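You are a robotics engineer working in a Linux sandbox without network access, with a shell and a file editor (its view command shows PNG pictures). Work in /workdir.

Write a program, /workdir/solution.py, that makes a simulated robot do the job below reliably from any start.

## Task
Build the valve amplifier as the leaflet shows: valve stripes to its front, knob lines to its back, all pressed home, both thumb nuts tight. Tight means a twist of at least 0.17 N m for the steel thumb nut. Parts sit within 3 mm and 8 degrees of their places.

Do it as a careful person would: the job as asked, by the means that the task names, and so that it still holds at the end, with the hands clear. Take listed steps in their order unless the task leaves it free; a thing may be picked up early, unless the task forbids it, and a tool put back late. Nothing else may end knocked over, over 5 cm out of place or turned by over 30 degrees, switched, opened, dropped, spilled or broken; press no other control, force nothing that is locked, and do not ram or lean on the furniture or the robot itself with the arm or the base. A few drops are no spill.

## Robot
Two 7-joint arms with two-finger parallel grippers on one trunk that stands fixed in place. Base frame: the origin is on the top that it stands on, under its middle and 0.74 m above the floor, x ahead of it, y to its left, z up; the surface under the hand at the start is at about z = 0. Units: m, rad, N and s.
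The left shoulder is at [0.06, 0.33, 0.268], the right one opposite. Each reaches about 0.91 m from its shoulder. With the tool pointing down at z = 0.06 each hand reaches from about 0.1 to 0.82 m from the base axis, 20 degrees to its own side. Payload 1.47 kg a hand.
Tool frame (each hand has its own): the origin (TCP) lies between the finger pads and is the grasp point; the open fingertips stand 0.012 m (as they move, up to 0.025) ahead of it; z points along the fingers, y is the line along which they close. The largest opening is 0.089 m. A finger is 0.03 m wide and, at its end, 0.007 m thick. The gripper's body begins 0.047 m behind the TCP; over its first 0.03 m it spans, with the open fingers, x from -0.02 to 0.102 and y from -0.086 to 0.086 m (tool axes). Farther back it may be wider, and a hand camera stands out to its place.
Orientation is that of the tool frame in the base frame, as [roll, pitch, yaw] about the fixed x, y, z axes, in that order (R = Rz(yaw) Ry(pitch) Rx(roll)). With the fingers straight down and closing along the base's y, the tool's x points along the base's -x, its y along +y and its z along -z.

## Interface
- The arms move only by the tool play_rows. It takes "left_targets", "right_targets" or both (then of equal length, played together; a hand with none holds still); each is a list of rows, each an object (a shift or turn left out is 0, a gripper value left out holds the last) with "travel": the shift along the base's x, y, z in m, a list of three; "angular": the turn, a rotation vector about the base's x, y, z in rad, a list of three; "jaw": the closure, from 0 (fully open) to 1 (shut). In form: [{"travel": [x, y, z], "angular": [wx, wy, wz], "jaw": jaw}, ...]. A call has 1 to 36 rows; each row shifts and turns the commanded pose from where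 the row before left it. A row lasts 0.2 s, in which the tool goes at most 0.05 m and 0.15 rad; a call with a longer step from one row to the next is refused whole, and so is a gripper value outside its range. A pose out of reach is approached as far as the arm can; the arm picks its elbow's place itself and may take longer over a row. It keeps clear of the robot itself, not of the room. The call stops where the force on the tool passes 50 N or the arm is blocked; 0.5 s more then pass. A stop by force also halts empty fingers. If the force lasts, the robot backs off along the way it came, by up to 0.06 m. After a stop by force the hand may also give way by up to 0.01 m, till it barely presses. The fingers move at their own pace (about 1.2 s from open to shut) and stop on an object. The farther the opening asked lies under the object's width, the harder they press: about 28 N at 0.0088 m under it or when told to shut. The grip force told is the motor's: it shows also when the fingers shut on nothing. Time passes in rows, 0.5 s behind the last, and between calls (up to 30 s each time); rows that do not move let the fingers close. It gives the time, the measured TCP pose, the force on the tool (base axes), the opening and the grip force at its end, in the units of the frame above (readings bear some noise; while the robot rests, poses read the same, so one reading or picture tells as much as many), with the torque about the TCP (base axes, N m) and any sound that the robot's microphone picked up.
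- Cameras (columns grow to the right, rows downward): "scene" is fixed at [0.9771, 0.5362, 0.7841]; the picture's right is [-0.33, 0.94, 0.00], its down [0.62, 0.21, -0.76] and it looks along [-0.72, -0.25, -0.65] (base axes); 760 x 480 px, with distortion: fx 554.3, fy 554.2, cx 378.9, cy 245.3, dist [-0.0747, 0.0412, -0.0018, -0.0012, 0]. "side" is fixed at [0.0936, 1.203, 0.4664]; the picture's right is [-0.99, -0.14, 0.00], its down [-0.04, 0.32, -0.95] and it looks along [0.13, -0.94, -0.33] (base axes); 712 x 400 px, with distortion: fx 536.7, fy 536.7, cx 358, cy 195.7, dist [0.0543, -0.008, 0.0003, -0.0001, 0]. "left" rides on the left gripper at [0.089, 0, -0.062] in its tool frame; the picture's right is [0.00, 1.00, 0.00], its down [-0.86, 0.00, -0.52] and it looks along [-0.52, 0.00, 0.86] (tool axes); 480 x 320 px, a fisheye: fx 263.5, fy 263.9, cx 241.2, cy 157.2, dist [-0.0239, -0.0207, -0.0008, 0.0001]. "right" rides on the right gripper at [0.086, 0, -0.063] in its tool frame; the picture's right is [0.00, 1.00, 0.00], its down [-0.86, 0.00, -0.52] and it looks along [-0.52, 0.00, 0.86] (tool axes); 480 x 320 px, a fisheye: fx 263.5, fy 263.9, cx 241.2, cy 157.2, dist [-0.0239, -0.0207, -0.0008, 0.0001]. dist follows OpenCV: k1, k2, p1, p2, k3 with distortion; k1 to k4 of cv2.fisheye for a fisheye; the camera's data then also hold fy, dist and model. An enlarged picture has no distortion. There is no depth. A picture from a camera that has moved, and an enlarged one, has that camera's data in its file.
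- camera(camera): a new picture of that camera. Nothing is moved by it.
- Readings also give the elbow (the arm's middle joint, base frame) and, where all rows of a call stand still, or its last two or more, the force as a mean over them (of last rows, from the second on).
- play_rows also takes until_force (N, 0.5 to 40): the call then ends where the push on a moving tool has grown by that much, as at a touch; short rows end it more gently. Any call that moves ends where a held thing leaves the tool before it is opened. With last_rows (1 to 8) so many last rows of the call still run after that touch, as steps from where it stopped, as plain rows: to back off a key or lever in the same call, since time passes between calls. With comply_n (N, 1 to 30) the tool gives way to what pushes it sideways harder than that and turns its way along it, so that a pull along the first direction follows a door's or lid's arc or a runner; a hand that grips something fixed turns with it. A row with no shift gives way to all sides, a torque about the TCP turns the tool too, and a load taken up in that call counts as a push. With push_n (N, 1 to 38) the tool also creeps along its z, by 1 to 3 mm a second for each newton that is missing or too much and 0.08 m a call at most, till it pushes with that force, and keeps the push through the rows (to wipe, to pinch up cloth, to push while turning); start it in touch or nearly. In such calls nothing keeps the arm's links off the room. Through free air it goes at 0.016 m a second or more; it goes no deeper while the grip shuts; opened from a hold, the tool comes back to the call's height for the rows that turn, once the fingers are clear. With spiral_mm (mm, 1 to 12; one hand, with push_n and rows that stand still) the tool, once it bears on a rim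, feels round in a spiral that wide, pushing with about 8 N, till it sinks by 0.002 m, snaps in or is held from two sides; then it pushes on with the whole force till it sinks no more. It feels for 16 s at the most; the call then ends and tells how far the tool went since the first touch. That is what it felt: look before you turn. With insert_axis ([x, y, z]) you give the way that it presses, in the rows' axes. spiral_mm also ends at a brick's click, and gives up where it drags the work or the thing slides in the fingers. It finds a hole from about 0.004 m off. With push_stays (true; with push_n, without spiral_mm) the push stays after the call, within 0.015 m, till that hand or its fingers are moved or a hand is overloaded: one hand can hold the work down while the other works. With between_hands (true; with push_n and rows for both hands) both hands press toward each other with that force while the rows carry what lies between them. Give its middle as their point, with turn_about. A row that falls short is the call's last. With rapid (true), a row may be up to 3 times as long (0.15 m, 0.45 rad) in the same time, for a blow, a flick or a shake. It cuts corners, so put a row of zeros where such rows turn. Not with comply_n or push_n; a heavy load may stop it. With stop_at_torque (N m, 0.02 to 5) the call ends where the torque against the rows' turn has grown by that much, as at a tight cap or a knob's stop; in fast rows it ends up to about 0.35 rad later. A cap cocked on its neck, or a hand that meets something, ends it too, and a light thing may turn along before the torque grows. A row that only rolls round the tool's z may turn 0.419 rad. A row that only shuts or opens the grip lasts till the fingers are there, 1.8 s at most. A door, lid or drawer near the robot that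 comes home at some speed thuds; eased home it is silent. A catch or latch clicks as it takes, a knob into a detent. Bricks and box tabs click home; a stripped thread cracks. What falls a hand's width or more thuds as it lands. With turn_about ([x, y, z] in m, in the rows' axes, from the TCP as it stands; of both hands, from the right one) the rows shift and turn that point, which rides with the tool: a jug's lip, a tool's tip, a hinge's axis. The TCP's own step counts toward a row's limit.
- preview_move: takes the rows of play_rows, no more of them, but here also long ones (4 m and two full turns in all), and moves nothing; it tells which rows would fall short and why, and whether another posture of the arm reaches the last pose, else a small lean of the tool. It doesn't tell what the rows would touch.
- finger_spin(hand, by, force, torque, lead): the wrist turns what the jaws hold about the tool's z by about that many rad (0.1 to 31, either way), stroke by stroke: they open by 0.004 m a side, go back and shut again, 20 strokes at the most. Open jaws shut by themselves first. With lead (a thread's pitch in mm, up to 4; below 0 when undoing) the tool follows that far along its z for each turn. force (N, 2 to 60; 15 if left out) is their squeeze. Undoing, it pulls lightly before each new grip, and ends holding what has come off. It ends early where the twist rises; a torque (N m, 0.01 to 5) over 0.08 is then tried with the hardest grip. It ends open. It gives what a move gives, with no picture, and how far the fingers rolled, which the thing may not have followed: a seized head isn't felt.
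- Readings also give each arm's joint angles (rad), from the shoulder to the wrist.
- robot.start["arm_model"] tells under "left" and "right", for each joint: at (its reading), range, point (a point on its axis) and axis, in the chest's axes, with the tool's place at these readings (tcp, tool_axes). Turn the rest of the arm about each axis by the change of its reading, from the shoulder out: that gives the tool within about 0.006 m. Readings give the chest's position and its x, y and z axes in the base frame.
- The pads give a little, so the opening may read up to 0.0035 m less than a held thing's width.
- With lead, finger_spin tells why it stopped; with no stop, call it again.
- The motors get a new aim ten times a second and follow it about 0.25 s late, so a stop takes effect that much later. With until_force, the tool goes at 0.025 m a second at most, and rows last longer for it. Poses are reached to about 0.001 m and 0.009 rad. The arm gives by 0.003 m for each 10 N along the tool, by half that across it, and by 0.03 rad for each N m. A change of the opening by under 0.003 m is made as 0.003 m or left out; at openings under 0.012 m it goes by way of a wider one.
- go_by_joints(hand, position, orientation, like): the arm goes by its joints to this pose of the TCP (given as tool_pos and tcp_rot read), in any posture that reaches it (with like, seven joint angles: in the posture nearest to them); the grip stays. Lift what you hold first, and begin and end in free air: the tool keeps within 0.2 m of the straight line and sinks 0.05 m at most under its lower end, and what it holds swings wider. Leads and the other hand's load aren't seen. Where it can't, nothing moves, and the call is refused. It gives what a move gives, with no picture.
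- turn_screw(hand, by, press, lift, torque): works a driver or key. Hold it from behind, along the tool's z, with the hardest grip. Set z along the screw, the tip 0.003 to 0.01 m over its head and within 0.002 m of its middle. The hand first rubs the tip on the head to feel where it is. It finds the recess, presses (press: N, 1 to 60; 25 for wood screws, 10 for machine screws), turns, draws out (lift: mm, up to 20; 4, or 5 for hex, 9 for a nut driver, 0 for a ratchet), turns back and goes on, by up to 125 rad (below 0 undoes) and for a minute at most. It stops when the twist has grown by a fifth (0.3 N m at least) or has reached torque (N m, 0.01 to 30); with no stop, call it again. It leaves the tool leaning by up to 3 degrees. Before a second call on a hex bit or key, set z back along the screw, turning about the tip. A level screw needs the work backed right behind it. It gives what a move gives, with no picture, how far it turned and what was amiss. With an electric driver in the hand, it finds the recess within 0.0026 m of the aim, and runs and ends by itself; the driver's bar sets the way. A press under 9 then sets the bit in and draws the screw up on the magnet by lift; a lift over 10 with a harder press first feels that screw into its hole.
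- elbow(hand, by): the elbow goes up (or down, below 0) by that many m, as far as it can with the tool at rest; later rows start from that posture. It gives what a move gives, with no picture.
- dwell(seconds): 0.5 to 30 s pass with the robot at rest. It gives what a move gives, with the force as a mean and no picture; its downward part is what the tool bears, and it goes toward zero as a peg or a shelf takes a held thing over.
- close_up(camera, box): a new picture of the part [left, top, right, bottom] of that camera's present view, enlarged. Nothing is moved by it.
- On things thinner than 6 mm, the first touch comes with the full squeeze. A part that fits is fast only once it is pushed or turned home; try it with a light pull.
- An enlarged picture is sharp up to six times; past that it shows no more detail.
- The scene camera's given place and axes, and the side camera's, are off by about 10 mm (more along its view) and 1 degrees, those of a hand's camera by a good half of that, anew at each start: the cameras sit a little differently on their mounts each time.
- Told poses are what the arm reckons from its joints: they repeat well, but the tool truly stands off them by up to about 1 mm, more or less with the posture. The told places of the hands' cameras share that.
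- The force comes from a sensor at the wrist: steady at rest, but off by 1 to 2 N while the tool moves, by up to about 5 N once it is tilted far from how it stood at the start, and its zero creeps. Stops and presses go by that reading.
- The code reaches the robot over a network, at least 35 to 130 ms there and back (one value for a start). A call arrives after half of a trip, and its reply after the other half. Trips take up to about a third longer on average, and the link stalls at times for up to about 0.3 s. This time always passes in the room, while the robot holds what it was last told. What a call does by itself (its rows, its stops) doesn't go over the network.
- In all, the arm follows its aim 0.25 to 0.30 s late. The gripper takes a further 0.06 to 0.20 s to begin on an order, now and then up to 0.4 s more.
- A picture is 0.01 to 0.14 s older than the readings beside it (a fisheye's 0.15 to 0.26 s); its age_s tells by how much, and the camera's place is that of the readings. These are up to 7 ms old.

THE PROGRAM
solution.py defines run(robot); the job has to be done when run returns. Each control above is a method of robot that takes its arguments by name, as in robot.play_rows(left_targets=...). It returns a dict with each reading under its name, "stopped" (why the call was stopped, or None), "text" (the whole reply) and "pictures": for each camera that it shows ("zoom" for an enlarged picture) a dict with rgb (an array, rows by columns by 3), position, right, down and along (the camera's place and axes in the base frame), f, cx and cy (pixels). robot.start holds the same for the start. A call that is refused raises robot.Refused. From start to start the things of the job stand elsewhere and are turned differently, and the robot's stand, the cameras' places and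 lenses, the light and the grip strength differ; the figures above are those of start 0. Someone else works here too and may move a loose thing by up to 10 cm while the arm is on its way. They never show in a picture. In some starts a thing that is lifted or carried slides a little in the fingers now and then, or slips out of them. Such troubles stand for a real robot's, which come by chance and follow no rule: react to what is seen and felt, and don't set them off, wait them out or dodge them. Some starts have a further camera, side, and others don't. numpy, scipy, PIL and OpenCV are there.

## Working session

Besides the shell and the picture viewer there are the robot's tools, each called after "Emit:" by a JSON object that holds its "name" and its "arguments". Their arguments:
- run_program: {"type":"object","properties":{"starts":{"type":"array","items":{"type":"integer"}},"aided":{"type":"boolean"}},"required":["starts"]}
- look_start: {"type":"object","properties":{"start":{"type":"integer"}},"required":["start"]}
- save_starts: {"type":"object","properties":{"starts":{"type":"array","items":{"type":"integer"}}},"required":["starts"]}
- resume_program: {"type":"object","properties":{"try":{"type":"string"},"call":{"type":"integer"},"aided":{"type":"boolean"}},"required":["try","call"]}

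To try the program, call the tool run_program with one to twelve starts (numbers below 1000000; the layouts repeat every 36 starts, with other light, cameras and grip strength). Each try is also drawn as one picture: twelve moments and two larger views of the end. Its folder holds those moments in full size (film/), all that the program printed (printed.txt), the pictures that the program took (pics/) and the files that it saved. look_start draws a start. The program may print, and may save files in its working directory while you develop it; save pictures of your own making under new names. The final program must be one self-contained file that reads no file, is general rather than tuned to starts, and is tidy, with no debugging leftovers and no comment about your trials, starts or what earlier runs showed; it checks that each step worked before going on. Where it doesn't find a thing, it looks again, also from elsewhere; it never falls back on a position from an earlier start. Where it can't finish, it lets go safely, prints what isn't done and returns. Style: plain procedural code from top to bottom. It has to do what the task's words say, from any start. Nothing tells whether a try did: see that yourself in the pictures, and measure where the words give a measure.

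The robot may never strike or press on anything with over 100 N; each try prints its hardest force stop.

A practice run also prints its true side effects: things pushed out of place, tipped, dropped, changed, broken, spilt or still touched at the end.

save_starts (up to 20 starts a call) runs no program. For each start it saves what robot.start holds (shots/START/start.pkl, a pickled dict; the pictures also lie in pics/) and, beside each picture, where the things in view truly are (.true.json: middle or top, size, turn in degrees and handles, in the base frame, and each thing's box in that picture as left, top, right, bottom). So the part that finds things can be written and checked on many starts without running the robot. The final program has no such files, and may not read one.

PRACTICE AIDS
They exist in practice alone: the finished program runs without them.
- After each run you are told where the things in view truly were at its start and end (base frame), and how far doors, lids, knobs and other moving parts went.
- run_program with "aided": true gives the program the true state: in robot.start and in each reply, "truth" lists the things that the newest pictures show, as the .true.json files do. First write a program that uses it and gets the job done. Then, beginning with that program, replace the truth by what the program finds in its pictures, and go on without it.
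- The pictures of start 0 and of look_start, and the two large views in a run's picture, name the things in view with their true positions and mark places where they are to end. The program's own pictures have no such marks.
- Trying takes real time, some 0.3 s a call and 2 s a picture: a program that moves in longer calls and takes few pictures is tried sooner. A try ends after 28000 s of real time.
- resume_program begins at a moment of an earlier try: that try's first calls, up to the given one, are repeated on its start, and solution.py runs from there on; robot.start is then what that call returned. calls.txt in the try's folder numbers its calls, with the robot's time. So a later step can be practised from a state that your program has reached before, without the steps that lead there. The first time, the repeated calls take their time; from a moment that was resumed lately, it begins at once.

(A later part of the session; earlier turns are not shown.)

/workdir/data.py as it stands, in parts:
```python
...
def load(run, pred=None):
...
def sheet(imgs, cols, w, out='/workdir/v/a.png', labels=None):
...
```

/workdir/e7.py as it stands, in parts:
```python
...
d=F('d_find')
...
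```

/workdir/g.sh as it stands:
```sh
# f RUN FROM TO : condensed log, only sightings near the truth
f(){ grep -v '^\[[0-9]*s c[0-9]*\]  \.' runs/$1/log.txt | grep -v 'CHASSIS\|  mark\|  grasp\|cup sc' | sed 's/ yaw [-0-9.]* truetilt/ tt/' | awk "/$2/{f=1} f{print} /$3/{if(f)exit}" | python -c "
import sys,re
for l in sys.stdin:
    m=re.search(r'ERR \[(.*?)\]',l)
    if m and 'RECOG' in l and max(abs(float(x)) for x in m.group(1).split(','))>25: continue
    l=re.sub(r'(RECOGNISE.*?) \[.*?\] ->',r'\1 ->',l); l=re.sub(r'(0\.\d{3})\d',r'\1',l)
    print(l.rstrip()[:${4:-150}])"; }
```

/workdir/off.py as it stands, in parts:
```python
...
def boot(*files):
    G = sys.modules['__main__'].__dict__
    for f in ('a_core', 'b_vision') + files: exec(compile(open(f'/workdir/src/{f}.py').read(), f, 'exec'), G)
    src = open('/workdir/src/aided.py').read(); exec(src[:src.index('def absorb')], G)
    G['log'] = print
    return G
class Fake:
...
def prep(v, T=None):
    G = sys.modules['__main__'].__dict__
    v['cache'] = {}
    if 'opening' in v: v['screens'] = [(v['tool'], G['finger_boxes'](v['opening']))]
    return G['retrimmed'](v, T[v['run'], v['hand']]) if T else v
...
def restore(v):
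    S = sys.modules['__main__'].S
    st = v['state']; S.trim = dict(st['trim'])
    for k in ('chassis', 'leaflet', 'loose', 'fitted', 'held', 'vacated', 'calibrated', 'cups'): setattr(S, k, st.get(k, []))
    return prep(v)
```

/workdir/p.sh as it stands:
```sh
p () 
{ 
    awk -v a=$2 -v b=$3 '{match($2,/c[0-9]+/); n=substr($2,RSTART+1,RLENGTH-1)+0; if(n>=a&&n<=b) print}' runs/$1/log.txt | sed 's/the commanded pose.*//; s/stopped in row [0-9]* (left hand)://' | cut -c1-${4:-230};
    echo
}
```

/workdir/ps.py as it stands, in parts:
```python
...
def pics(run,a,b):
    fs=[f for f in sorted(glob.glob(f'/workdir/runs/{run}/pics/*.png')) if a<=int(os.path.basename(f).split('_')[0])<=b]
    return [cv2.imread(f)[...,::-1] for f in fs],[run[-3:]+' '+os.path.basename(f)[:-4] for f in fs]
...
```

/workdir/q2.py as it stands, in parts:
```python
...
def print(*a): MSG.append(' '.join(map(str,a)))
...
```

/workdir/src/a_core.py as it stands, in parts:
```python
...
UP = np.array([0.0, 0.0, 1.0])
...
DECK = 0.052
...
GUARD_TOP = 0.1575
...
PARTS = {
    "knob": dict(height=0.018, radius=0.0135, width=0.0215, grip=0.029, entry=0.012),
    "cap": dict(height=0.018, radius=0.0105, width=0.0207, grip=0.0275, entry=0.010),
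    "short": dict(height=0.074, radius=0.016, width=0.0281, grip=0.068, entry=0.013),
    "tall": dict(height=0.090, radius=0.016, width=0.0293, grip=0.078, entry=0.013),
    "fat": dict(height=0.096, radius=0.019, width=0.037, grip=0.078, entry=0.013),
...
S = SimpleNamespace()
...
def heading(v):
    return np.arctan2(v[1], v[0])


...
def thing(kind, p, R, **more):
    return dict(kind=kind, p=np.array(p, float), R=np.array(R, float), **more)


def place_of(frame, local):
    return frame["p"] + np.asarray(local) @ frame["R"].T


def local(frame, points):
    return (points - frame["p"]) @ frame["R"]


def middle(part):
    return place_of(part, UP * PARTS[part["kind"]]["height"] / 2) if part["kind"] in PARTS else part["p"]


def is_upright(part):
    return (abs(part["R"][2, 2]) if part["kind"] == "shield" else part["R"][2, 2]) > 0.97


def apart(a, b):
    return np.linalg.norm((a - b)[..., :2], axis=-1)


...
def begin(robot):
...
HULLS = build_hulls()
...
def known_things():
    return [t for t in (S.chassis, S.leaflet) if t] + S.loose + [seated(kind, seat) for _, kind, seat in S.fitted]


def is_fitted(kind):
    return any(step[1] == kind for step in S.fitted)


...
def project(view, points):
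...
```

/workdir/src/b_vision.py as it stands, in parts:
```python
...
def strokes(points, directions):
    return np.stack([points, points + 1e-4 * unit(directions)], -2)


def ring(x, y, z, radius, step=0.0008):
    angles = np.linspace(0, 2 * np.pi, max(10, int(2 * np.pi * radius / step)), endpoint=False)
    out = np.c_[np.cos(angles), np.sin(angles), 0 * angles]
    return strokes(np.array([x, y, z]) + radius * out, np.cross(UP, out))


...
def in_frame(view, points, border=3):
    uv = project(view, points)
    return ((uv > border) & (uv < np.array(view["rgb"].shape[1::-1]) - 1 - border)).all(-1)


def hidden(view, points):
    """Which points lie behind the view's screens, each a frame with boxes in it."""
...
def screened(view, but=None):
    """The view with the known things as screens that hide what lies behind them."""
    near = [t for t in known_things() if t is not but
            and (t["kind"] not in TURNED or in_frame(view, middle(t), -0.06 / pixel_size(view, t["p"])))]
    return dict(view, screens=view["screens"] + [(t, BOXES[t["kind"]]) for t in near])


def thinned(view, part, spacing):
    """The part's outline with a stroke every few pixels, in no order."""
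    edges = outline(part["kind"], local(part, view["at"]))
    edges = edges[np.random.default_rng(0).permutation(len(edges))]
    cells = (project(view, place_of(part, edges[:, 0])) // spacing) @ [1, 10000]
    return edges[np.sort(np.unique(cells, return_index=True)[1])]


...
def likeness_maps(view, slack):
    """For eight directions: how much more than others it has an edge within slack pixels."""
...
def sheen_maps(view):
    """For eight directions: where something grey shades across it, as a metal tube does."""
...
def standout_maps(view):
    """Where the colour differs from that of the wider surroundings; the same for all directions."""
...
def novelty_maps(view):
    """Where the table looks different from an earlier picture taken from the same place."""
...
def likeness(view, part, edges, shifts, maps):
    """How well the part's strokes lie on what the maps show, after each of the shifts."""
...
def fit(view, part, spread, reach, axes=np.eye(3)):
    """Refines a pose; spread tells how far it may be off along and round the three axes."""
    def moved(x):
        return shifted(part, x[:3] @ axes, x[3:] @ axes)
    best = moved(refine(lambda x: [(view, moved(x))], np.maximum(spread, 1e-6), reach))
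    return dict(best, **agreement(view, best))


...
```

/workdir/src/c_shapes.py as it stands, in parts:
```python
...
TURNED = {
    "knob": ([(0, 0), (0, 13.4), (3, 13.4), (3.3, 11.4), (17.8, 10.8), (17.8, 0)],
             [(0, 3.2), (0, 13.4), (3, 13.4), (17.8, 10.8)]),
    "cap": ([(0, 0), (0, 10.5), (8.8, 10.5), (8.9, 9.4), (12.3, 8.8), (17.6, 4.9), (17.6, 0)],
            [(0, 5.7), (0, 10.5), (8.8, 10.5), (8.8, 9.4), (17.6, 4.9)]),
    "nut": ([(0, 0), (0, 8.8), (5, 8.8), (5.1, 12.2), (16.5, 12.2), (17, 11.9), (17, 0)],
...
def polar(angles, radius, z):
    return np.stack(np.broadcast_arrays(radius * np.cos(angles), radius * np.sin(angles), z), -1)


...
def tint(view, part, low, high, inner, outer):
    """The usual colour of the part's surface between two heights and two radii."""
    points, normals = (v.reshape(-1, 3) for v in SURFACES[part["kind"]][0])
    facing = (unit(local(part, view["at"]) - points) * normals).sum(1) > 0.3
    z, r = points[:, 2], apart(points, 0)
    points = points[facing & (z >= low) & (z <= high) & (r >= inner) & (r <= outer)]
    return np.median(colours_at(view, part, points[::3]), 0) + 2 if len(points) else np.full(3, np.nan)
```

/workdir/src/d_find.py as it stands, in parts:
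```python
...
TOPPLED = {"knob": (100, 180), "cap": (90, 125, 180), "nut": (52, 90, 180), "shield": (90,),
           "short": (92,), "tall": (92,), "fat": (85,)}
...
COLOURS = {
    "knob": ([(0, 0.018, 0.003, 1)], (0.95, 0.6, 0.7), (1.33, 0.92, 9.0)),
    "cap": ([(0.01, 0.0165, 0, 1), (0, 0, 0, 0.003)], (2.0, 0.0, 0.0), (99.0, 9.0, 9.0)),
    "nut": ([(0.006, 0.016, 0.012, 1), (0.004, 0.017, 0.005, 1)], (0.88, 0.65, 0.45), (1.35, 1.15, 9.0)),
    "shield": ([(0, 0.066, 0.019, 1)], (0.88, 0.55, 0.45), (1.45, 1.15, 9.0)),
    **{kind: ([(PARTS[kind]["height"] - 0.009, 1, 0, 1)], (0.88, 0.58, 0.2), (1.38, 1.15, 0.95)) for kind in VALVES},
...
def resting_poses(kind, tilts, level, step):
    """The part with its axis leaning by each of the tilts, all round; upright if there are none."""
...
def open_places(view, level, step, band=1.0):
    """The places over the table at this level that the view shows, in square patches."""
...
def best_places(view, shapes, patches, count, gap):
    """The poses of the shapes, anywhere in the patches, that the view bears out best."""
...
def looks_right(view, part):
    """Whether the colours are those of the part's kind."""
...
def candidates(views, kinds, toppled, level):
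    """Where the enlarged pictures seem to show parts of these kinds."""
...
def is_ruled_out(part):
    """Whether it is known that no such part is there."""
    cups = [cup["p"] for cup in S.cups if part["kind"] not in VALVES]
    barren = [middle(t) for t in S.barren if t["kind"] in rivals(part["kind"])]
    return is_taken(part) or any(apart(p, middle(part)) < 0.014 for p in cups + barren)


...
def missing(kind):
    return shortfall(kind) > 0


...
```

```bash
cd /workdir && source g.sh && f 028_start252 'DONE valve guard' 'DONE right' 170 | cut -c1-170 | head -120; cat fz.txt | grep -v '\[\] \[\] $'; wc -l fz.txt
```

```text
[598s c328] DONE valve guard
[604s c330] RECOGNISE nut  0.58 -> nut sc 0.60/0.49 at [0.421, -0.030, 0.017] yaw -88 tilt 0 ERR [1.1, -0.9, -0.6] tt 0
[604s c330] EXAMINE nut sc 0.61/0.47 at [0.421, -0.031, 0.017] yaw -88 tilt 2 ERR [1.2, -1.0, -0.5] tt 0
[615s c336] PRINT left thumb nut: the left hand could not go on: stopped in row 5 (left hand): the held thing left the tool; the commanded pose is now the measured one
[817s c449] PRINT left thumb nut: the nut is not where it was
[893s c497] RECOGNISE nut  0.93 -> nut sc 0.46/0.34 at [0.434, -0.015, 0.017] yaw -27 tilt 89 ERR [1.4, -0.5, -4.2] tt 90
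[897s c499] RECOGNISE nut  0.59 -> nut sc 0.56/0.42 at [0.421, -0.090, 0.017] yaw -88 tilt 0 ERR [1.2, -0.8, -0.2] tt 0
[897s c499] EXAMINE nut sc 0.59/0.43 at [0.421, -0.090, 0.017] yaw -88 tilt 2 ERR [1.0, -0.8, -0.5] tt 0
[909s c505] PRINT left thumb nut: the left hand could not go on: stopped in row 11 (left hand): the held thing left the tool; the commanded pose is now the measured one
[978s c545] RECOGNISE nut  1.42 -> nut sc 0.51/0.33 at [0.236, -0.241, 0.013] yaw -88 tilt 0 ERR [2.7, 1.5, 4.5] tt 0
[991s c550] RECOGNISE nut  0.51 -> nut sc 0.48/0.46 at [0.234, -0.243, 0.008] yaw -88 tilt 0 ERR [0.6, -0.4, -0.1] tt 0
[991s c550] EXAMINE nut sc 0.48/0.44 at [0.234, -0.243, 0.008] yaw -88 tilt 1 ERR [0.7, -0.4, -0.5] tt 0
[1008s c557] LOAD nut sc 0.00/0.00 at [0.268, 0.363, 0.198] yaw -88 tilt 1 ERR [-0.2, 0.3, 0.5] tt 1 in tool [-4.1926, -0.297, 29.5434]
[1012s c562] LOAD nut sc 0.00/0.00 at [0.268, 0.363, 0.176] yaw -87 tilt 0 ERR [0.0, -0.2, 0.5] tt 0 in tool [-4.0239, -0.447, 29.4269]
[1018s c565] PRINT left thumb nut: the right hand could not go on: out of reach
[1029s c575] RECOGNISE nut T 2.41 -> nut sc 0.66/0.62 at [0.268, 0.364, 0.169] yaw -88 tilt 0 ERR [-0.6, 1.2, -2.7] tt 0
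[1039s c577] RECOGNISE nut  0.66 -> nut sc 0.47/0.31 at [0.269, 0.363, 0.172] yaw -88 tilt 0 ERR [0.1, 0.2, 0.9] tt 0
[1039s c577] EXAMINE nut sc 0.47/0.35 at [0.270, 0.363, 0.174] yaw -88 tilt 2 ERR [1.4, 0.4, 2.5] tt 0
[1050s c584] LOAD nut sc 0.00/0.00 at [0.269, 0.363, 0.197] yaw -88 tilt 1 ERR [2.7, 0.5, 1.8] tt 0 in tool [-0.195, 0.136, 29.2835]
[1207s c598] SEAT nut sc 0.56/0.42 at [0.269, 0.364, 0.167] yaw -88 tilt 3 ERR [0.7, 1.0, 1.8] tt 0 MISS [-1.3, -0.7, 1.3] skew -0.0
[1207s c598] DONE left thumb nut
[1207s c598]   HOLD left [0.443, -0.014, 0.034] psi 190 lean 0.20 w 0.025 mid [0.005, -0.0, 0.018] stand 3.0
[1219s c600] RECOGNISE nut T 0.46 -> nut sc 0.43/0.33 at [0.433, -0.016, 0.020] yaw 88 tilt 89 ERR [0.8, -1.0, -1.1] tt 90
[1219s c600] EXAMINE nut sc 0.44/0.35 at [0.433, -0.016, 0.021] yaw 88 tilt 89 ERR [0.4, -1.1, -0.2] tt 90
[1224s c602]   HOLD left [0.442, -0.014, 0.038] psi 192 lean 0.20 w 0.025 mid [0.005, -0.0, 0.018] stand 3.0
[1246s c611] LOAD nut sc 0.00/0.00 at [0.300, -0.030, 0.062] yaw 78 tilt 42 ERR [0.1, -0.8, -0.6] tt 44 in tool [14.3046, -0.028, 19.6169]
[1258s c617] RECOGNISE nut  0.00 -> nut sc 0.56/0.36 at [0.301, -0.029, 0.021] yaw 69 tilt 50 ERR [-0.7, -0.5, 0.2] tt 50
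[1258s c617] PRINT right thumb nut: the nut is not what it seemed from afar
[1262s c619]   HOLD right [0.304, -0.023, 0.032] psi 67 lean 0.00 w 0.025 mid [-0.007, -0.0, 0.012] stand 1.8
[1278s c624] EXAMINE nut sc 0.77/0.74 at [0.301, -0.030, 0.018] yaw 69 tilt 43 ERR [-0.6, -1.1, -2.4] tt 50
[1281s c626]   HOLD right [0.304, -0.022, 0.031] psi 60 lean 0.00 w 0.025 mid [-0.007, 0.0, 0.012] stand 1.8
[1304s c635] LOAD nut sc 0.00/0.00 at [0.300, -0.031, 0.065] yaw 169 tilt 17 ERR [-0.1, -0.7, -1.0] tt 12 in tool [-14.084, -0.188, 18.8095]
[1319s c643] RECOGNISE nut  0.00 -> nut sc 0.46/0.28 at [0.297, -0.03, 0.018] yaw 106 tilt 2 ERR [-1.8, -0.0, 0.9] tt 0
[1319s c643] EXAMINE nut sc 0.47/0.28 at [0.298, -0.030, 0.017] yaw 106 tilt 2 ERR [-0.9, -0.3, -0.5] tt 0
[1331s c650] LOAD nut sc 0.00/0.00 at [0.281, 0.072, 0.197] yaw -87 tilt 0 ERR [-0.5, -0.2, -0.1] tt 0 in tool [0.073, -0.158, 28.452]
[1493s c664] SEAT nut sc 0.51/0.36 at [0.281, 0.073, 0.167] yaw -88 tilt 1 ERR [0.6, 0.6, 1.6] tt 0 MISS [-0.6, 1.4, 1.1] skew 0.0
[1493s c664] DONE right thumb nut
116 8 knob[ 0.26 -0.02  0.01] cpu 14 [(18.3, 'knob'), (18.3, 'knob')] [] 
142 34 knob[ 0.34 -0.    0.01] cpu 22 [(30.4, 'knob'), (30.4, 'knob'), (30.4, 'knob'), (30.4, 'knob')] ['STOP the GAIN knob would not go on'] 
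108 fz.txt
```

```bash
cd /workdir && source p.sh && p 028_start252 329 337 200; p 028_start252 498 506 200;  p 028_start252 548 567 200
```

```text
[604s c329]  . pick_upright/travel l [0.4207, -0.0291, 0.0828] F [-0.6, 0.0, 0.1] w 0.0445 q3,7 0.087 -0.019 
[604s c330] RECOGNISE nut  0.58 [0.421, -0.03, 0.017] -> nut sc 0.60/0.49 at [0.4211, -0.0309, 0.0174] yaw -88 tilt 0 ERR [1.1, -0.9, -0.6] yaw 2.3 truetilt 0
[604s c330] EXAMINE nut sc 0.61/0.47 at [0.4212, -0.031, 0.0175] yaw -88 tilt 2 ERR [1.2, -1.0, -0.5] yaw 2.3 truetilt 0
[604s c330]   grasp 2.3372 left [-48.0, 2.0] 0.0
[607s c331]  . take/travel l [0.4214, -0.0298, 0.0827] F [-0.3, -0.1, 0.1] w 0.0445 q3,7 0.087 -0.019 
[610s c332]  . take/feel_along l [0.4209, -0.0293, 0.0385] F [-0.4, -0.1, -0.1] w 0.0445 q3,7 0.042 -0.028 
[611s c333]  . take/set_fingers l [0.421, -0.0294, 0.0386] F [-0.6, -0.2, 0.2] w 0.0245 q3,7 0.042 -0.028 
[612s c334]  . take/rise l [0.4212, -0.0293, 0.0486] F [-0.6, 0.0, -0.5] w 0.0245 q3,7 0.044 -0.03 
[613s c335]  . take/rise l [0.4211, -0.0293, 0.0574] F [-0.5, -0.2, -0.4] w 0.0245 q3,7 0.045 -0.03 
[615s c336]  . lower_onto/travel l [0.4207, -0.0296, 0.2098] F [-0.5, -0.3, -0.4] w 0.0 q3,7 0.068 -0.042  the held thing left the tool; 
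[615s c336] PRINT left thumb nut: the left hand could not go on:  the held thing left the tool; 
[616s c337]  . let_go/set_fingers l [0.421, -0.0296, 0.2099] F [-0.6, -0.3, -0.2] w 0.034 q3,7 0.066 -0.042 

[897s c498]  . pick_upright/travel l [0.4208, -0.0897, 0.0809] F [-0.6, -0.2, 0.0] w 0.0452 q3,7 0.244 -0.045 
[897s c499] RECOGNISE nut  0.59 [0.421, -0.09, 0.016] -> nut sc 0.56/0.42 at [0.4212, -0.0908, 0.0178] yaw -88 tilt 0 ERR [1.2, -0.8, -0.2] yaw 2.3 truetilt 0
[897s c499] EXAMINE nut sc 0.59/0.43 at [0.421, -0.0908, 0.0175] yaw -88 tilt 2 ERR [1.0, -0.8, -0.5] yaw 2.3 truetilt 0
[897s c499]   grasp 2.3323 left [-58.0, 2.0] 0.0
[900s c500]  . take/travel l [0.4205, -0.0906, 0.0823] F [-0.5, 0.0, 0.1] w 0.0452 q3,7 0.244 -0.035 
[903s c501]  . take/feel_along l [0.4209, -0.0903, 0.037] F [-0.5, -0.3, 0.0] w 0.0449 q3,7 0.225 -0.016 
[904s c502]  . take/set_fingers l [0.4209, -0.0902, 0.037] F [-0.3, -0.3, 0.1] w 0.0248 q3,7 0.225 -0.016 
[906s c503]  . take/rise l [0.4206, -0.0901, 0.0458] F [-0.3, -0.2, 0.1] w 0.0248 q3,7 0.23 -0.019 
[907s c504]  . take/rise l [0.4206, -0.0904, 0.0545] F [-0.7, -0.2, -0.5] w 0.0248 q3,7 0.236 -0.023 
[909s c505]  . lower_onto/travel l [0.3482, 0.1254, 0.2168] F [-0.7, 0.0, 0.0] w 0.0 q3,7 0.148 0.051  the held thing left the tool; 
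[909s c505] PRINT left thumb nut: the left hand could not go on:  the held thing left the tool; 
[911s c506]  . let_go/set_fingers l [0.3481, 0.1253, 0.2169] F [-0.3, -0.1, -0.1] w 0.034 q3,7 0.15 0.054 

[988s c548]  . swing/by_joints r [0.239, -0.2482, 0.3204] F [0.0, -0.4, 0.2] w 0.0 q3,7 -0.042 -1.944 
[991s c549]  . pick_upright/travel r [0.24, -0.2476, 0.077] F [-0.5, 0.0, 0.1] w 0.0449 q3,7 0.002 -2.225 
[991s c550] RECOGNISE nut  0.51 [0.237, -0.241, 0.013] -> nut sc 0.48/0.46 at [0.2346, -0.2434, 0.0089] yaw -88 tilt 0 ERR [0.6, -0.4, -0.1] yaw 25.3 truetilt 0
[991s c550] EXAMINE nut sc 0.48/0.44 at [0.2347, -0.2434, 0.0085] yaw -88 tilt 1 ERR [0.7, -0.4, -0.5] yaw 25.3 truetilt 0
[991s c550]   grasp 22.1724 right [112.0, 122.0] 0.4
[995s c551]  . take/travel r [0.2373, -0.2494, 0.0723] F [-0.1, -0.3, 0.9] w 0.0449 q3,7 -0.005 -2.238 
[999s c552]  . take/feel_along r [0.2382, -0.2499, 0.0277] F [-0.1, -0.2, 0.8] w 0.0452 q3,7 0.265 -2.503  TOUCH; 
[1000s c553]  . take/set_fingers r [0.2385, -0.2497, 0.0291] F [-0.6, -1.4, 5.6] w 0.0241 q3,7 0.267 -2.496 
[1002s c554]  . take/rise r [0.238, -0.2494, 0.0378] F [0.0, -0.1, -0.2] w 0.0241 q3,7 0.264 -2.461 
[1002s c555]  . take/rise r [0.2381, -0.2501, 0.0469] F [0.2, -0.5, -0.4] w 0.0241 q3,7 0.26 -2.429 
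[1008s c556]  . lower_onto/travel r [0.2731, 0.357, 0.2188] F [0.0, -0.2, 0.0] w 0.0241 q3,7 0.803 -0.778 
[1008s c557] LOAD nut sc 0.00/0.00 at [0.2688, 0.3633, 0.1985] yaw -88 tilt 1 ERR [-0.2, 0.3, 0.5] yaw 15.1 truetilt 1 in tool [-4.1926, -0.2976, 29.5434]
[1008s c558] CHASSIS chassis sc 0.53/0.07 at [0.2748, 0.2184, 0.0] yaw -88 tilt 0 ERR [-0.2, 0.4, -0.0] yaw 0.4 truetilt 0
[1010s c560]  . fit_load/lower_onto r [0.2722, 0.3579, 0.2026] F [-0.5, 0.1, 0.0] w 0.0241 q3,7 0.792 -0.784 
[1012s c561]  . lower_onto/feel_along r [0.2724, 0.3577, 0.1967] F [-0.2, -1.1, -0.3] w 0.0241 q3,7 0.789 -0.785  TOUCH; 
[1012s c562] LOAD nut sc 0.00/0.00 at [0.268, 0.3638, 0.1765] yaw -87 tilt 0 ERR [0.0, -0.2, 0.5] yaw 14.6 truetilt 0 in tool [-4.0239, -0.4473, 29.4269]
[1015s c563]  . sinks_to/feel_along r [0.2728, 0.3567, 0.1932] F [0.4, -0.6, 0.3] w 0.0241 q3,7 0.789 -0.787  TOUCH; 
[1016s c564]  . let_go/set_fingers r [0.2719, 0.3576, 0.1933] F [-0.1, -0.3, 0.6] w 0.0337 q3,7 0.789 -0.785 
[1018s c565]  . fit_load/tighten r [0.2689, 0.3623, 0.1948] F [-0.1, -0.1, 0.1] w 0.0337 q3,7 0.609 -0.789 right hand out of reach, approached as far as the arm can: row 3 (row 3: the arm is stretched
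[1018s c565] PRINT left thumb nut: the right hand could not go on: out of reach
[1019s c566]  . recover/rise r [0.2675, 0.3597, 0.204] F [-0.2, -0.1, 0.1] w 0.0337 q3,7 0.524 -0.789 right hand out of reach, approached as far as the arm can: row 3 (row 3: the arm is stretched; sho
[1020s c567]  . recover/rise r [0.2675, 0.358, 0.2148] F [-0.6, -0.2, 0.1] w 0.0337 q3,7 0.492 -0.799 right hand out of reach, approached as far as the arm can: row 1 (row 1: the arm is stretched; sho
```

```bash
cd /workdir && source p.sh && p 028_start252 337 497 175 | grep -v '\]  \.' | sed 's/ yaw [-0-9]* tilt/ t/; s/ yaw [-0-9.]* truetilt/ tt/' | cut -c1-150
```

```text
[629s c347] RECOGNISE nut T 1.66 [0.413, -0.159, 0.017] -> knob sc 0.00/0.00 at [0.3967, -0.165, 0.0201] t 101 ERR [183.7, -380.0, -43.9] tt 0
[632s c349] RECOGNISE nut T 0.98 [0.477, -0.16, 0.018] -> cap sc 0.00/0.00 at [0.4825, -0.1464, 0.0138] t 0 ERR [266.5, -284.4, -50.2] tt 0
[636s c351] RECOGNISE nut T 0.72 [0.211, 0.057, 0.065] -> knob sc 0.00/0.00 at [0.228, 0.0647, 0.0667] t 91 ERR [15.0, -150.3, 2.7] tt 0
[639s c353] RECOGNISE nut T 0.49 [0.247, 0.06, 0.067] -> knob sc 0.00/0.00 at [0.2612, 0.0662, 0.0666] t 91 ERR [48.2, -148.8, 2.6] tt 0
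[650s c360] RECOGNISE nut T 0.96 [0.422, 0.244, 0.017] -> knob sc 0.00/0.00 at [0.407, 0.2406, 0.0141] t 0 ERR [194.0, 25.6, -49.9] tt 0
[654s c362] RECOGNISE nut  0.94 [0.284, 0.208, 0.166] -> knob sc 0.43/0.10 at [0.266, 0.219, 0.1727] t 94 ERR [53.0, 4.0, 108.7] tt 0
[658s c364] RECOGNISE nut T 0.87 [0.413, 0.255, 0.017] -> knob sc 0.00/0.00 at [0.3974, 0.2647, 0.0143] t 0 ERR [186.4, -3.3, -49.7] tt 0
[662s c366] RECOGNISE nut  0.86 [0.297, 0.195, 0.165] -> knob sc 0.37/0.06 at [0.2904, 0.1748, 0.1723] t 92 ERR [77.4, -40.2, 108.3] tt 0
[677s c375] RECOGNISE nut T 1.09 [0.235, -0.164, 0.02] -> knob sc 0.34/0.17 at [0.2303, -0.1724, 0.02] t 100 ERR [17.3, -387.4, -44.0] tt 0
[681s c377] RECOGNISE nut T 1.01 [0.475, -0.178, 0.018] -> knob sc 0.38/0.28 at [0.4645, -0.1984, 0.0199] t 93 ERR [251.5, -413.4, -44.1] tt 0
[686s c379] RECOGNISE knob T 0.38 [0.464, -0.198, 0.02] -> knob sc 0.46/0.33 at [0.4688, -0.1943, 0.02] t 60 ERR [255.8, -409.3, -44.0] tt 0
[692s c381] RECOGNISE nut T 1.00 [0.185, -0.174, 0.02] -> knob sc 0.24/0.18 at [0.1908, -0.1938, 0.0196] t 95 ERR [-22.2, -408.8, -44.4] tt 0
[697s c383] RECOGNISE knob T 0.24 [0.191, -0.194, 0.02] -> knob sc 0.35/0.25 at [0.1823, -0.1882, 0.0221] t 119 ERR [-30.7, -403.2, -41.9] tt 0
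[697s c384] RECOGNISE nut T 1.00 [0.257, -0.199, 0.017] -> knob sc 0.23/0.16 at [0.2447, -0.1837, 0.0208] t 99 ERR [31.7, -398.7, -43.2] tt 0
[697s c385] RECOGNISE nut  0.95 [0.227, -0.176, 0.013] -> knob sc 0.37/0.11 at [0.2303, -0.1742, 0.0205] t 104 ERR [17.3, -389.2, -43.5] tt 0
[718s c394] RECOGNISE nut T 1.03 [0.181, 0.481, 0.02] -> knob sc 0.27/0.06 at [0.1732, 0.4631, 0.0199] t 94 ERR [-34.8, 143.1, -44.1] tt 0
[724s c398] RECOGNISE nut T 0.88 [0.314, 0.439, 0.019] -> cap sc 0.00/0.00 at [0.2955, 0.4551, 0.0139] t 0 ERR [79.5, 317.1, -50.1] tt 0
[724s c399] RECOGNISE nut T 0.85 [0.256, 0.492, 0.018] -> cap sc 0.00/0.00 at [0.2381, 0.5046, 0.0141] t 0 ERR [22.1, 366.6, -49.9] tt 0
[724s c400] RECOGNISE nut  0.81 [0.252, 0.526, 0.014] -> knob sc 0.00/0.00 at [0.2715, 0.5458, 0.0199] t 103 ERR [63.5, 225.8, -44.1] tt 0
[739s c409] RECOGNISE nut T 1.00 [0.316, -0.442, 0.018] -> cap sc 0.00/0.00 at [0.3231, -0.4507, 0.014] t 0 ERR [107.1, -588.7, -50.0] tt 0
[743s c411] RECOGNISE nut T 0.94 [0.112, -0.37, 0.02] -> knob sc 0.25/0.03 at [0.0931, -0.3814, 0.02] t 107 ERR [-119.9, -596.4, -44.0] tt 0
[743s c412] RECOGNISE nut T 0.85 [0.069, -0.403, 0.018] -> knob sc 0.00/0.00 at [0.0897, -0.4153, 0.0201] t 103 ERR [-123.3, -630.3, -43.9] tt 0
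[749s c414] RECOGNISE nut T 0.75 [0.065, -0.389, 0.018] -> cap sc 0.00/0.00 at [0.0684, -0.3848, 0.0139] t 0 ERR [-147.6, -522.8, -50.1] tt 0
[756s c422] RECOGNISE nut T 1.27 [0.454, 0.587, 0.018] -> knob sc 0.49/0.10 at [0.4537, 0.5717, 0.0199] t 101 ERR [245.7, 251.7, -44.1] tt 0
[756s c423] RECOGNISE nut T 1.24 [0.468, 0.572, 0.018] -> knob sc 0.48/0.09 at [0.454, 0.5592, 0.0199] t 101 ERR [246.0, 239.2, -44.1] tt 0
[756s c424] RECOGNISE nut T 1.11 [0.18, 0.451, 0.02] -> knob sc 0.36/0.29 at [0.2025, 0.4565, 0.0196] t 121 ERR [-5.5, 136.5, -44.4] tt 0
[769s c426] RECOGNISE knob T 0.36 [0.203, 0.456, 0.02] -> cup sc 0.69/0.00 at [0.2139, 0.4582, 0.0184] t 0
[773s c428] RECOGNISE nut T 1.08 [0.178, 0.552, 0.021] -> knob sc 0.36/0.30 at [0.2001, 0.5465, 0.0191] t 114 ERR [-7.9, 226.5, -44.9] tt 0
[780s c432] RECOGNISE knob T 0.36 [0.2, 0.546, 0.019] -> cup sc 0.68/0.00 at [0.2067, 0.5546, 0.0203] t 0
[793s c440] RECOGNISE nut T 1.19 [0.177, 0.532, 0.02] -> knob sc 0.29/0.15 at [0.1719, 0.5356, 0.0197] t 93 ERR [-36.1, 215.6, -44.3] tt 0
[797s c442] RECOGNISE nut T 1.15 [0.433, 0.595, 0.017] -> knob sc 0.48/0.29 at [0.4544, 0.5965, 0.0205] t 96 ERR [246.4, 276.5, -43.5] tt 0
[803s c444] RECOGNISE knob T 0.48 [0.454, 0.597, 0.02] -> knob sc 0.48/0.35 at [0.4608, 0.5912, 0.0209] t 62 ERR [252.8, 271.2, -43.1] tt 0
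[808s c446] RECOGNISE nut T 0.96 [0.178, 0.517, 0.02] -> cap sc 0.00/0.00 at [0.1768, 0.5268, 0.014] t 0 ERR [-39.2, 388.8, -50.0] tt 0
[808s c447] RECOGNISE nut T 0.86 [0.269, 0.526, 0.017] -> nut sc 0.53/0.36 at [0.2834, 0.5479, 0.0159] t 9 ERR [-149.6, 562.9, -6.1] tt 90
[808s c447]   grasp 4.3879 left [484.0, 2.0] 0.0
[817s c449] RECOGNISE nut  0.53 [0.283, 0.548, 0.016] -> cup sc 0.65/0.00 at [0.2797, 0.5538, 0.0167] t 0
[817s c449] PRINT left thumb nut: the nut is not where it was
[833s c459] RECOGNISE nut T 1.14 [0.436, 0.608, 0.017] -> knob sc 0.50/0.30 at [0.4544, 0.5966, 0.0195] t 95 ERR [246.4, 276.6, -44.5] tt 0
[839s c461] RECOGNISE knob T 0.50 [0.454, 0.597, 0.02] -> knob sc 0.49/0.35 at [0.4609, 0.5912, 0.0206] t 63 ERR [252.9, 271.2, -43.4] tt 0
[843s c463] RECOGNISE nut T 1.11 [0.423, 0.608, 0.017] -> knob sc 0.24/0.05 at [0.4133, 0.6111, 0.0195] t 91 ERR [205.3, 291.1, -44.5] tt 0
[843s c464] RECOGNISE nut T 0.93 [0.431, 0.592, 0.017] -> knob sc 0.27/0.05 at [0.4274, 0.5935, 0.0198] t 90 ERR [219.4, 273.5, -44.2] tt 0
[848s c466] RECOGNISE nut T 0.89 [0.264, 0.445, 0.017] -> cup sc 0.62/0.00 at [0.2882, 0.4588, 0.0167] t 0
[848s c467] RECOGNISE nut  0.83 [0.317, 0.533, 0.014] -> cup sc 0.35/0.00 at [0.2975, 0.541, 0.0124] t 0
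[856s c474] RECOGNISE nut T 0.85 [0.419, 0.582, 0.018] -> knob sc 0.26/0.02 at [0.4105, 0.5947, 0.02] t 101 ERR [202.5, 274.7, -44.0] tt 0
[862s c476] RECOGNISE nut T 0.85 [0.268, 0.53, 0.018] -> cup sc 0.50/0.00 at [0.2814, 0.5534, 0.0163] t 0
[862s c477] RECOGNISE nut T 0.79 [0.191, 0.53, 0.018] -> cup sc 0.52/0.00 at [0.2083, 0.5519, 0.0162] t 0
[862s c478] RECOGNISE nut T 0.77 [0.444, 0.612, 0.017] -> knob sc 0.37/0.01 at [0.4256, 0.6152, 0.0198] t 109 ERR [217.6, 295.2, -44.2] tt 0
[876s c486] RECOGNISE nut T 1.36 [0.298, 0.449, 0.021] -> cup sc 0.49/0.00 at [0.2842, 0.4636, 0.0159] t 0
[876s c487] RECOGNISE nut T 1.16 [0.366, 0.494, 0.02] -> cup sc 0.52/0.00 at [0.3523, 0.5083, 0.0158] t 0
[876s c488] RECOGNISE nut T 0.83 [0.276, 0.472, 0.017] -> cup sc 0.49/0.00 at [0.2841, 0.4638, 0.0163] t 0
[876s c489] RECOGNISE nut  0.73 [0.272, 0.493, 0.014] -> cap sc 0.00/0.00 at [0.2622, 0.4768, 0.0139] t 0 ERR [46.2, 338.8, -50.1] tt 0
[893s c497] RECOGNISE nut  0.93 [0.436, -0.012, 0.013] -> nut sc 0.46/0.34 at [0.4344, -0.0155, 0.0178] t 89 ERR [1.4, -0.5, -4.2] tt 90
[893s c497]   grasp 2.3321 left [-58.0, 2.0] 0.0
```

```bash
cd /workdir && cat > q3.py <<'E'
from off import *
boot('c_shapes','d_find','e_work')
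run='028_start252'; begin(Fake(run))
V=load(run,lambda d:d['stack'][-1]=='overview' and 337<d['call']<497 and d['dist'] is None)
I,L=[],[]
for v in V:
    v=restore(v); c=np.array([.433,-.015,.021])
    if in_frame(v,c[None],0)[0]:
        u=project(v,c).astype(int); im=cv2.copyMakeBorder(v['rgb'],60,60,60,60,0)[u[1]:u[1]+120,u[0]:u[0]+120]
        T=[t for t in v['truth'] if t['name']=='steel thumb nut']
        print(v['call'],u,v['rgb'].shape,hidden(screened(v),c[None]),[(t['centre'],t['tilt']) for t in T], 'earlier' in v)
        I.append(im); L.append(v['call'])
sheet(I,6,200,labels=L)
E
python q3.py
```

```text
344 [403 382] (480, 480, 3) [False] [([0.433, -0.015, 0.022], 90), ([0.42, -0.09, 0.018], 0)] False
357 [396 168] (480, 480, 3) [False] [([0.433, -0.015, 0.022], 90), ([0.42, -0.09, 0.018], 0)] False
494 [399 170] (480, 480, 3) [False] [([0.433, -0.015, 0.022], 90), ([0.42, -0.09, 0.018], 0)] False
```

View /workdir/v/a.png

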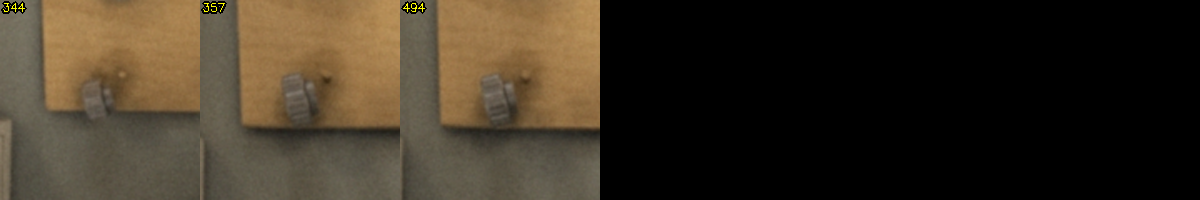

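```bash
cd /workdir && cat > q4.py <<'E'
from off import *
boot('c_shapes','d_find','e_work')
run='028_start252'; begin(Fake(run))
A=load(run,lambda d:d['stack'][-1]=='overview' and d['dist'] is None)
c=np.array([.433,-.015,.021])
for v in A:
    if v['call'] not in (344,357,494): continue
    e=min((w for w in A if w['call']<45 and w['hand']==v['hand']),key=lambda w:np.linalg.norm(w['told'][0]-v['told'][0])+abs(w['cx']-v['cx'])*1e-3)
    v=restore(v); v['earlier']=prep(e); v=screened(v)
    for top in (False,True):
        G=best_places(v,resting_poses('nut',TOPPLED['nut']*top,.005,30),open_places(v,.005,.004 if top else .003),12,.012)
        for i,g in enumerate(G):
            if apart(middle(g),c)<.02:
                r,gr,b=np.transpose([tint(v,g,*band) for band in COLOURS['nut'][0]])
                part = fit(v, g, [0.003, 0.003, 0.003] + [0.15 * top] * 3, 0.002)
                print(v['call'],top,i,'%.2f'%g['score'],middle(g).round(3),g['R'][2,2].round(2),looks_right(v,g),is_ruled_out(g),(r/gr).round(2),(b/gr).round(2),(gr/max(np.median(v['rgb'][::8,::8]),65)).round(2),'fit %.2f %.2f'%(part['score'],part['proof']),looks_right(v,part))
        print('  top',[(round(g['score'],2),*middle(g)[:2].round(2).tolist()) for g in G[:12]])
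E
python q4.py | sed 's/np.float[0-9]*//g'
```

```text
  top [((0.76), 0.41, -0.16), ((0.71), 0.38, -0.19), ((0.67), 0.41, -0.17), ((0.67), 0.44, -0.17), ((0.65), 0.45, -0.16), ((0.65), 0.4, -0.16), ((0.64), 0.44, -0.19), ((0.64), 0.45, -0.18), ((0.64), 0.44, -0.16), ((0.63), 0.42, -0.18), ((0.63), 0.38, -0.15), ((0.62), 0.44, -0.15)]
  top [((0.94), 0.41, -0.16), ((0.93), 0.42, -0.17), ((0.84), 0.4, -0.16), ((0.83), 0.4, -0.17), ((0.81), 0.42, -0.16), ((0.79), 0.42, -0.18), ((0.79), 0.43, -0.17), ((0.75), 0.48, -0.16), ((0.75), 0.38, -0.16), ((0.73), 0.43, -0.18), ((0.73), 0.46, -0.19), ((0.73), 0.46, -0.18)]
357 False 8 0.58 [ 0.422 -0.031  0.014] 1.0 False False [ nan 1.33] [nan 0.6] [ nan 1.01] fit 0.18 0.09 False
357 False 9 0.57 [ 0.437 -0.013  0.014] 1.0 True False [ nan 1.18] [ nan 0.74] [ nan 0.83] fit 0.14 0.09 True
  top [((0.63), 0.43, 0.26), ((0.63), 0.45, 0.24), ((0.62), 0.43, 0.28), ((0.62), 0.45, -0.14), ((0.61), 0.43, 0.23), ((0.61), 0.45, 0.27), ((0.59), 0.44, 0.28), ((0.58), 0.42, 0.24), ((0.58), 0.42, -0.03), ((0.57), 0.44, -0.01), ((0.57), 0.43, 0.25), ((0.57), 0.44, 0.25)]
  top [((0.72), 0.42, 0.23), ((0.69), 0.43, 0.26), ((0.68), 0.41, 0.27), ((0.68), 0.42, 0.24), ((0.66), 0.41, 0.24), ((0.66), 0.43, 0.27), ((0.65), 0.42, 0.26), ((0.64), 0.44, 0.27), ((0.62), 0.45, 0.24), ((0.62), 0.45, -0.14), ((0.61), 0.44, 0.26), ((0.61), 0.43, 0.28)]
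494 False 6 0.59 [ 0.435 -0.013  0.014] 1.0 True False [nan 1.2] [ nan 0.73] [ nan 0.79] fit 0.21 0.14 True
  top [((0.64), 0.44, 0.26), ((0.62), 0.43, 0.26), ((0.61), 0.43, 0.27), ((0.6), 0.44, 0.23), ((0.6), 0.42, -0.03), ((0.6), 0.43, -0.15), ((0.59), 0.44, -0.01), ((0.59), 0.45, -0.15), ((0.59), 0.46, 0.23), ((0.59), 0.45, 0.27), ((0.59), 0.43, 0.23), ((0.58), 0.43, 0.25)]
  top [((0.71), 0.43, 0.25), ((0.71), 0.43, 0.24), ((0.69), 0.41, 0.27), ((0.66), 0.43, 0.26), ((0.65), 0.41, 0.25), ((0.65), 0.46, -0.14), ((0.65), 0.44, 0.26), ((0.64), 0.41, 0.26), ((0.64), 0.39, -0.14), ((0.64), 0.41, 0.24), ((0.63), 0.43, -0.14), ((0.62), 0.43, 0.28)]
```

```bash
cd /workdir && cat > q5.py <<'E'
"""collect search stations with a lost part in view"""
from off import *
import os
boot('c_shapes','d_find','e_work')
NAMES = {'cream knob': 'knob', 'red lamp cap': 'cap', 'short valve': 'short', 'tall valve': 'tall', 'fat valve': 'fat', 'valve shield': 'shield', 'steel thumb nut': 'nut'}
out=[]
for d in sorted(glob.glob('runs/02[1-8]_start*')):
    if not os.path.exists(d+'/pics.pkl'): continue
    run=os.path.basename(d); begin(Fake(run))
    A=load(run,lambda d:d['stack'][-1]=='overview' and d['dist'] is None)
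    first=[w for w in A if 'survey' in w['stack']][:14]; B=[w for w in A if 'search_for' in w['stack']]
    seen=set()
    for a,b in zip(B[::2],B[1::2]):
        restore(a); restore(b)
        for t in a['truth'] or []:
            k=NAMES.get(t['name']); c=np.array(t['centre'])
            if k is None or not missing(k) or c[2]<0: continue
            if any(np.linalg.norm(middle(x)-c)<.015 for x in known_things() if x['kind']==k): continue
            if not any(in_frame(v,c[None],25)[0] and not hidden(screened(v),c[None])[0] for v in (a,b)): continue
            key=(k,tuple(c.round(2)),tuple(a['at'].round(1)))
            if key in seen: continue
            seen.add(key); vs=[]
            for v in (a,b):
                e=min((w for w in first if w['hand']==v['hand']),key=lambda w:np.linalg.norm(w['told'][0]-v['told'][0])+abs(w['cx']-v['cx'])*1e-3)
                e=dict(prep(dict(e))); e.pop('state'); vs.append(dict(v,earlier=e,cache={}))
            out.append((run,vs,k,c,t['tilt']))
pickle.dump(out,open('q5.pkl','wb'))
from collections import Counter
print(len(out),Counter((o[2],o[4]>20) for o in out))
E
python q5.py
cat > q6.py <<'E'
from off import *
boot('c_shapes','d_find','e_work')
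if len(sys.argv)>2: exec(open(sys.argv[2]).read())
D=pickle.load(open('q5.pkl','rb')); last=None; ranks=[]; t0=time.time()
for run,vs,k,c,tilt in D[int(sys.argv[1])::2]:
    if run!=last: begin(Fake(run)); last=run
    vs=[restore(v) for v in vs]; S.barren=[]
    levels=(0.005,DECK)+(GUARD_TOP,)*is_fitted('guard')
    G=sorted((g for top in(False,True) for l in levels for g in candidates(vs,[k],top,l)),key=lambda g:-g['score'])
    rank=0; done=[]
    for g in G:
        if any(apart(p,middle(g))<.014 for p in done): continue
        if apart(middle(g),c)<(.016 if PARTS[k]['height']<.03 else .03): break
        done.append(middle(g)); rank+=1
    else: rank=99
    ranks.append(rank)
    print(run[-3:],vs[0]['call'],k,tilt,c.round(2).tolist(),'rank',rank,flush=True)
print('n',len(ranks),'first',np.mean(np.array(ranks)==0).round(2),'<4',np.mean(np.array(ranks)<4).round(2),'none',np.mean(np.array(ranks)==99).round(2),'t %.1f'%((time.time()-t0)/len(ranks)))
E
export OMP_NUM_THREADS=1; (timeout 560 python q6.py 0 > o0.txt 2>&1 & timeout 560 python q6.py 1 > o1.txt 2>&1; wait); cat o0.txt o1.txt | grep -v 'rank [0-3]$'
```

```text
Traceback (most recent call last):
  File "/workdir/q6.py", line 4, in <module>
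    D=pickle.load(open('q5.pkl','rb')); last=None; ranks=[]; t0=time.time()
                  ~~~~^^^^^^^^^^^^^^^
FileNotFoundError: [Errno 2] No such file or directory: 'q5.pkl'
Traceback (most recent call last):
  File "/workdir/q6.py", line 4, in <module>
    D=pickle.load(open('q5.pkl','rb')); last=None; ranks=[]; t0=time.time()
                  ~~~~^^^^^^^^^^^^^^^
FileNotFoundError: [Errno 2] No such file or directory: 'q5.pkl'Traceback (most recent call last):
  File "/workdir/q5.py", line 24, in <module>
    e=min((w for w in first if w['hand']==v['hand']),key=lambda w:np.linalg.norm(w['told'][0]-v['told'][0])+abs(w['cx']-v['cx'])*1e-3)
ValueError: min() iterable argument is empty
```

```bash
cd /workdir && sed -i "s/if 'survey' in w\['stack'\]\]\[:14\]/if 'search_for' not in w['stack']][:14]/; s/    seen=set()/    seen=set()\n    if len(first)<14: continue/" q5.py && python q5.py && export OMP_NUM_THREADS=1 && (timeout 500 python q6.py 0 > o0.txt 2>&1 & timeout 500 python q6.py 1 > o1.txt 2>&1; wait); cat o0.txt o1.txt | grep -v 'rank [0-3]$'
```

```text
166 Counter({('knob', False): 31, ('cap', True): 30, ('nut', True): 28, ('nut', False): 26, ('knob', True): 19, ('cap', False): 12, ('tall', True): 8, ('shield', True): 7, ('short', True): 4, ('shield', False): 1})
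152 359 nut 0 [0.42, -0.08, 0.02] rank 99
160 313 tall 91 [0.25, 0.53, 0.02] rank 99
160 361 tall 91 [0.25, 0.53, 0.02] rank 99
173 341 nut 0 [0.43, -0.02, 0.02] rank 99
234 209 knob 0 [0.23, -0.08, 0.02] rank 99
236 165 cap 90 [0.29, -0.12, 0.02] rank 99
242 216 cap 90 [0.32, -0.09, 0.02] rank 99
242 297 cap 90 [0.27, -0.06, 0.02] rank 99
243 243 cap 90 [0.33, -0.1, 0.02] rank 99
246 332 cap 90 [0.33, -0.07, 0.02] rank 99
246 570 knob 0 [0.21, -0.09, 0.02] rank 99
246 591 knob 0 [0.21, -0.09, 0.02] rank 99
252 357 nut 90 [0.43, -0.02, 0.02] rank 4
n 83 first 0.69 <4 0.84 none 0.14 t 2.8
132 273 tall 91 [0.36, 0.46, 0.02] rank 99
152 347 nut 0 [0.42, -0.08, 0.02] rank 99
160 336 tall 91 [0.25, 0.53, 0.02] rank 4
172 382 nut 90 [0.48, -0.12, 0.02] rank 99
173 329 nut 0 [0.43, -0.02, 0.02] rank 99
234 165 cap 90 [0.27, -0.09, 0.02] rank 99
234 205 knob 0 [0.23, -0.08, 0.02] rank 99
240 449 tall 91 [0.36, 0.46, 0.02] rank 99
242 220 cap 90 [0.32, -0.09, 0.02] rank 99
242 301 cap 90 [0.27, -0.06, 0.02] rank 99
243 239 cap 90 [0.33, -0.1, 0.02] rank 99
246 336 cap 90 [0.33, -0.07, 0.02] rank 99
246 860 knob 0 [0.21, -0.01, 0.02] rank 4
252 344 nut 90 [0.43, -0.02, 0.02] rank 99
n 83 first 0.65 <4 0.83 none 0.14 t 2.6
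```

```bash
cd /workdir && cat > var1.py <<'E'
def promise(view, part, shifts):
    """How much the view looks like the part after each of the shifts."""
    score = likeness(view, part, thinned(view, part, 3.0)[:60], shifts, likeness_maps(view, 3))
    hull = HULLS[part["kind"]]
    core = strokes(hull[np.linspace(0, len(hull) - 1, 30).astype(int)] * [0.6, 0.6, 1], UP)
    if part["kind"] == "shield" and not is_upright(part):
        angles = heading(local(part, view["at"])) + np.linspace(-0.9, 0.9, 9)
        streaks = strokes(polar(angles[:, None], 0.0193, np.linspace(0.005, 0.061, 6)).reshape(-1, 3), UP)
        score = score + 0.6 * likeness(view, part, streaks, shifts, sheen_maps(view))
    elif part["kind"] in TURNED and not is_upright(part):
        score = score + 0.3 * likeness(view, part, core, shifts, standout_maps(view))
    if "earlier" in view and part["kind"] in TURNED:
        size = PARTS[part["kind"]]
        halo = thing("cup", middle(part), np.eye(3))
        around = ring(0, 0, 0, size["radius"] + size["height"] / 2 + 0.004, 0.008)[:40]
        score = score + W * (likeness(view, part, core, shifts, novelty_maps(view)) - H * likeness(view, halo, around, shifts, novelty_maps(view)))
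    return score
def candidates(views, kinds, toppled, level):
    found = []
    for view in (screened(view) for view in views if view["dist"] is None):
        patches = open_places(view, level, 0.004 if toppled else 0.003)
        for kind in kinds:
            shapes = resting_poses(kind, TOPPLED[kind] * toppled, level, 30)
            for guess in best_places(view, shapes, patches, N, 0.012):
                whole = in_frame(view, place_of(guess, HULLS[kind]), 0).mean() > 0.8
                if whole and guess["score"] > 0.1 and not is_ruled_out(guess) and (POST or looks_right(view, guess)):
                    part = fit(view, guess, [0.003, 0.003, 0.003] + [0.15 * toppled] * 3, 0.002)
                    if looks_right(view, guess) or looks_right(view, part):
                        found.append(dict(part, score=part["score"] + part["proof"] + guess["score"], level=level))
        view["cache"].clear()
    return found
W,H,N,POST=0.6,0.8,20,False
E
export OMP_NUM_THREADS=1; (timeout 560 python q6.py 0 var1.py > o0.txt 2>&1 & timeout 560 python q6.py 1 var1.py > o1.txt 2>&1; wait); cat o0.txt o1.txt | grep -v 'rank [0-3]$'
```

```text
160 313 tall 91 [0.25, 0.53, 0.02] rank 99
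236 165 cap 90 [0.29, -0.12, 0.02] rank 99
242 216 cap 90 [0.32, -0.09, 0.02] rank 99
242 297 cap 90 [0.27, -0.06, 0.02] rank 99
243 243 cap 90 [0.33, -0.1, 0.02] rank 99
246 332 cap 90 [0.33, -0.07, 0.02] rank 99
246 591 knob 0 [0.21, -0.09, 0.02] rank 4
246 591 nut 90 [0.23, -0.0, 0.02] rank 6
n 83 first 0.7 <4 0.9 none 0.07 t 4.2
160 336 tall 91 [0.25, 0.53, 0.02] rank 4
179 237 knob 0 [0.2, -0.04, 0.02] rank 4
240 449 tall 91 [0.36, 0.46, 0.02] rank 11
241 231 cap 90 [0.32, -0.09, 0.02] rank 99
242 220 cap 90 [0.32, -0.09, 0.02] rank 99
242 301 cap 90 [0.27, -0.06, 0.02] rank 99
243 239 cap 90 [0.33, -0.1, 0.02] rank 99
243 335 cap 90 [0.32, -0.07, 0.02] rank 99
246 336 cap 90 [0.33, -0.07, 0.02] rank 99
246 570 knob 0 [0.21, -0.01, 0.02] rank 5
246 591 knob 127 [0.22, 0.02, 0.01] rank 6
246 860 knob 0 [0.21, -0.01, 0.02] rank 11
n 83 first 0.69 <4 0.86 none 0.07 t 3.9
```

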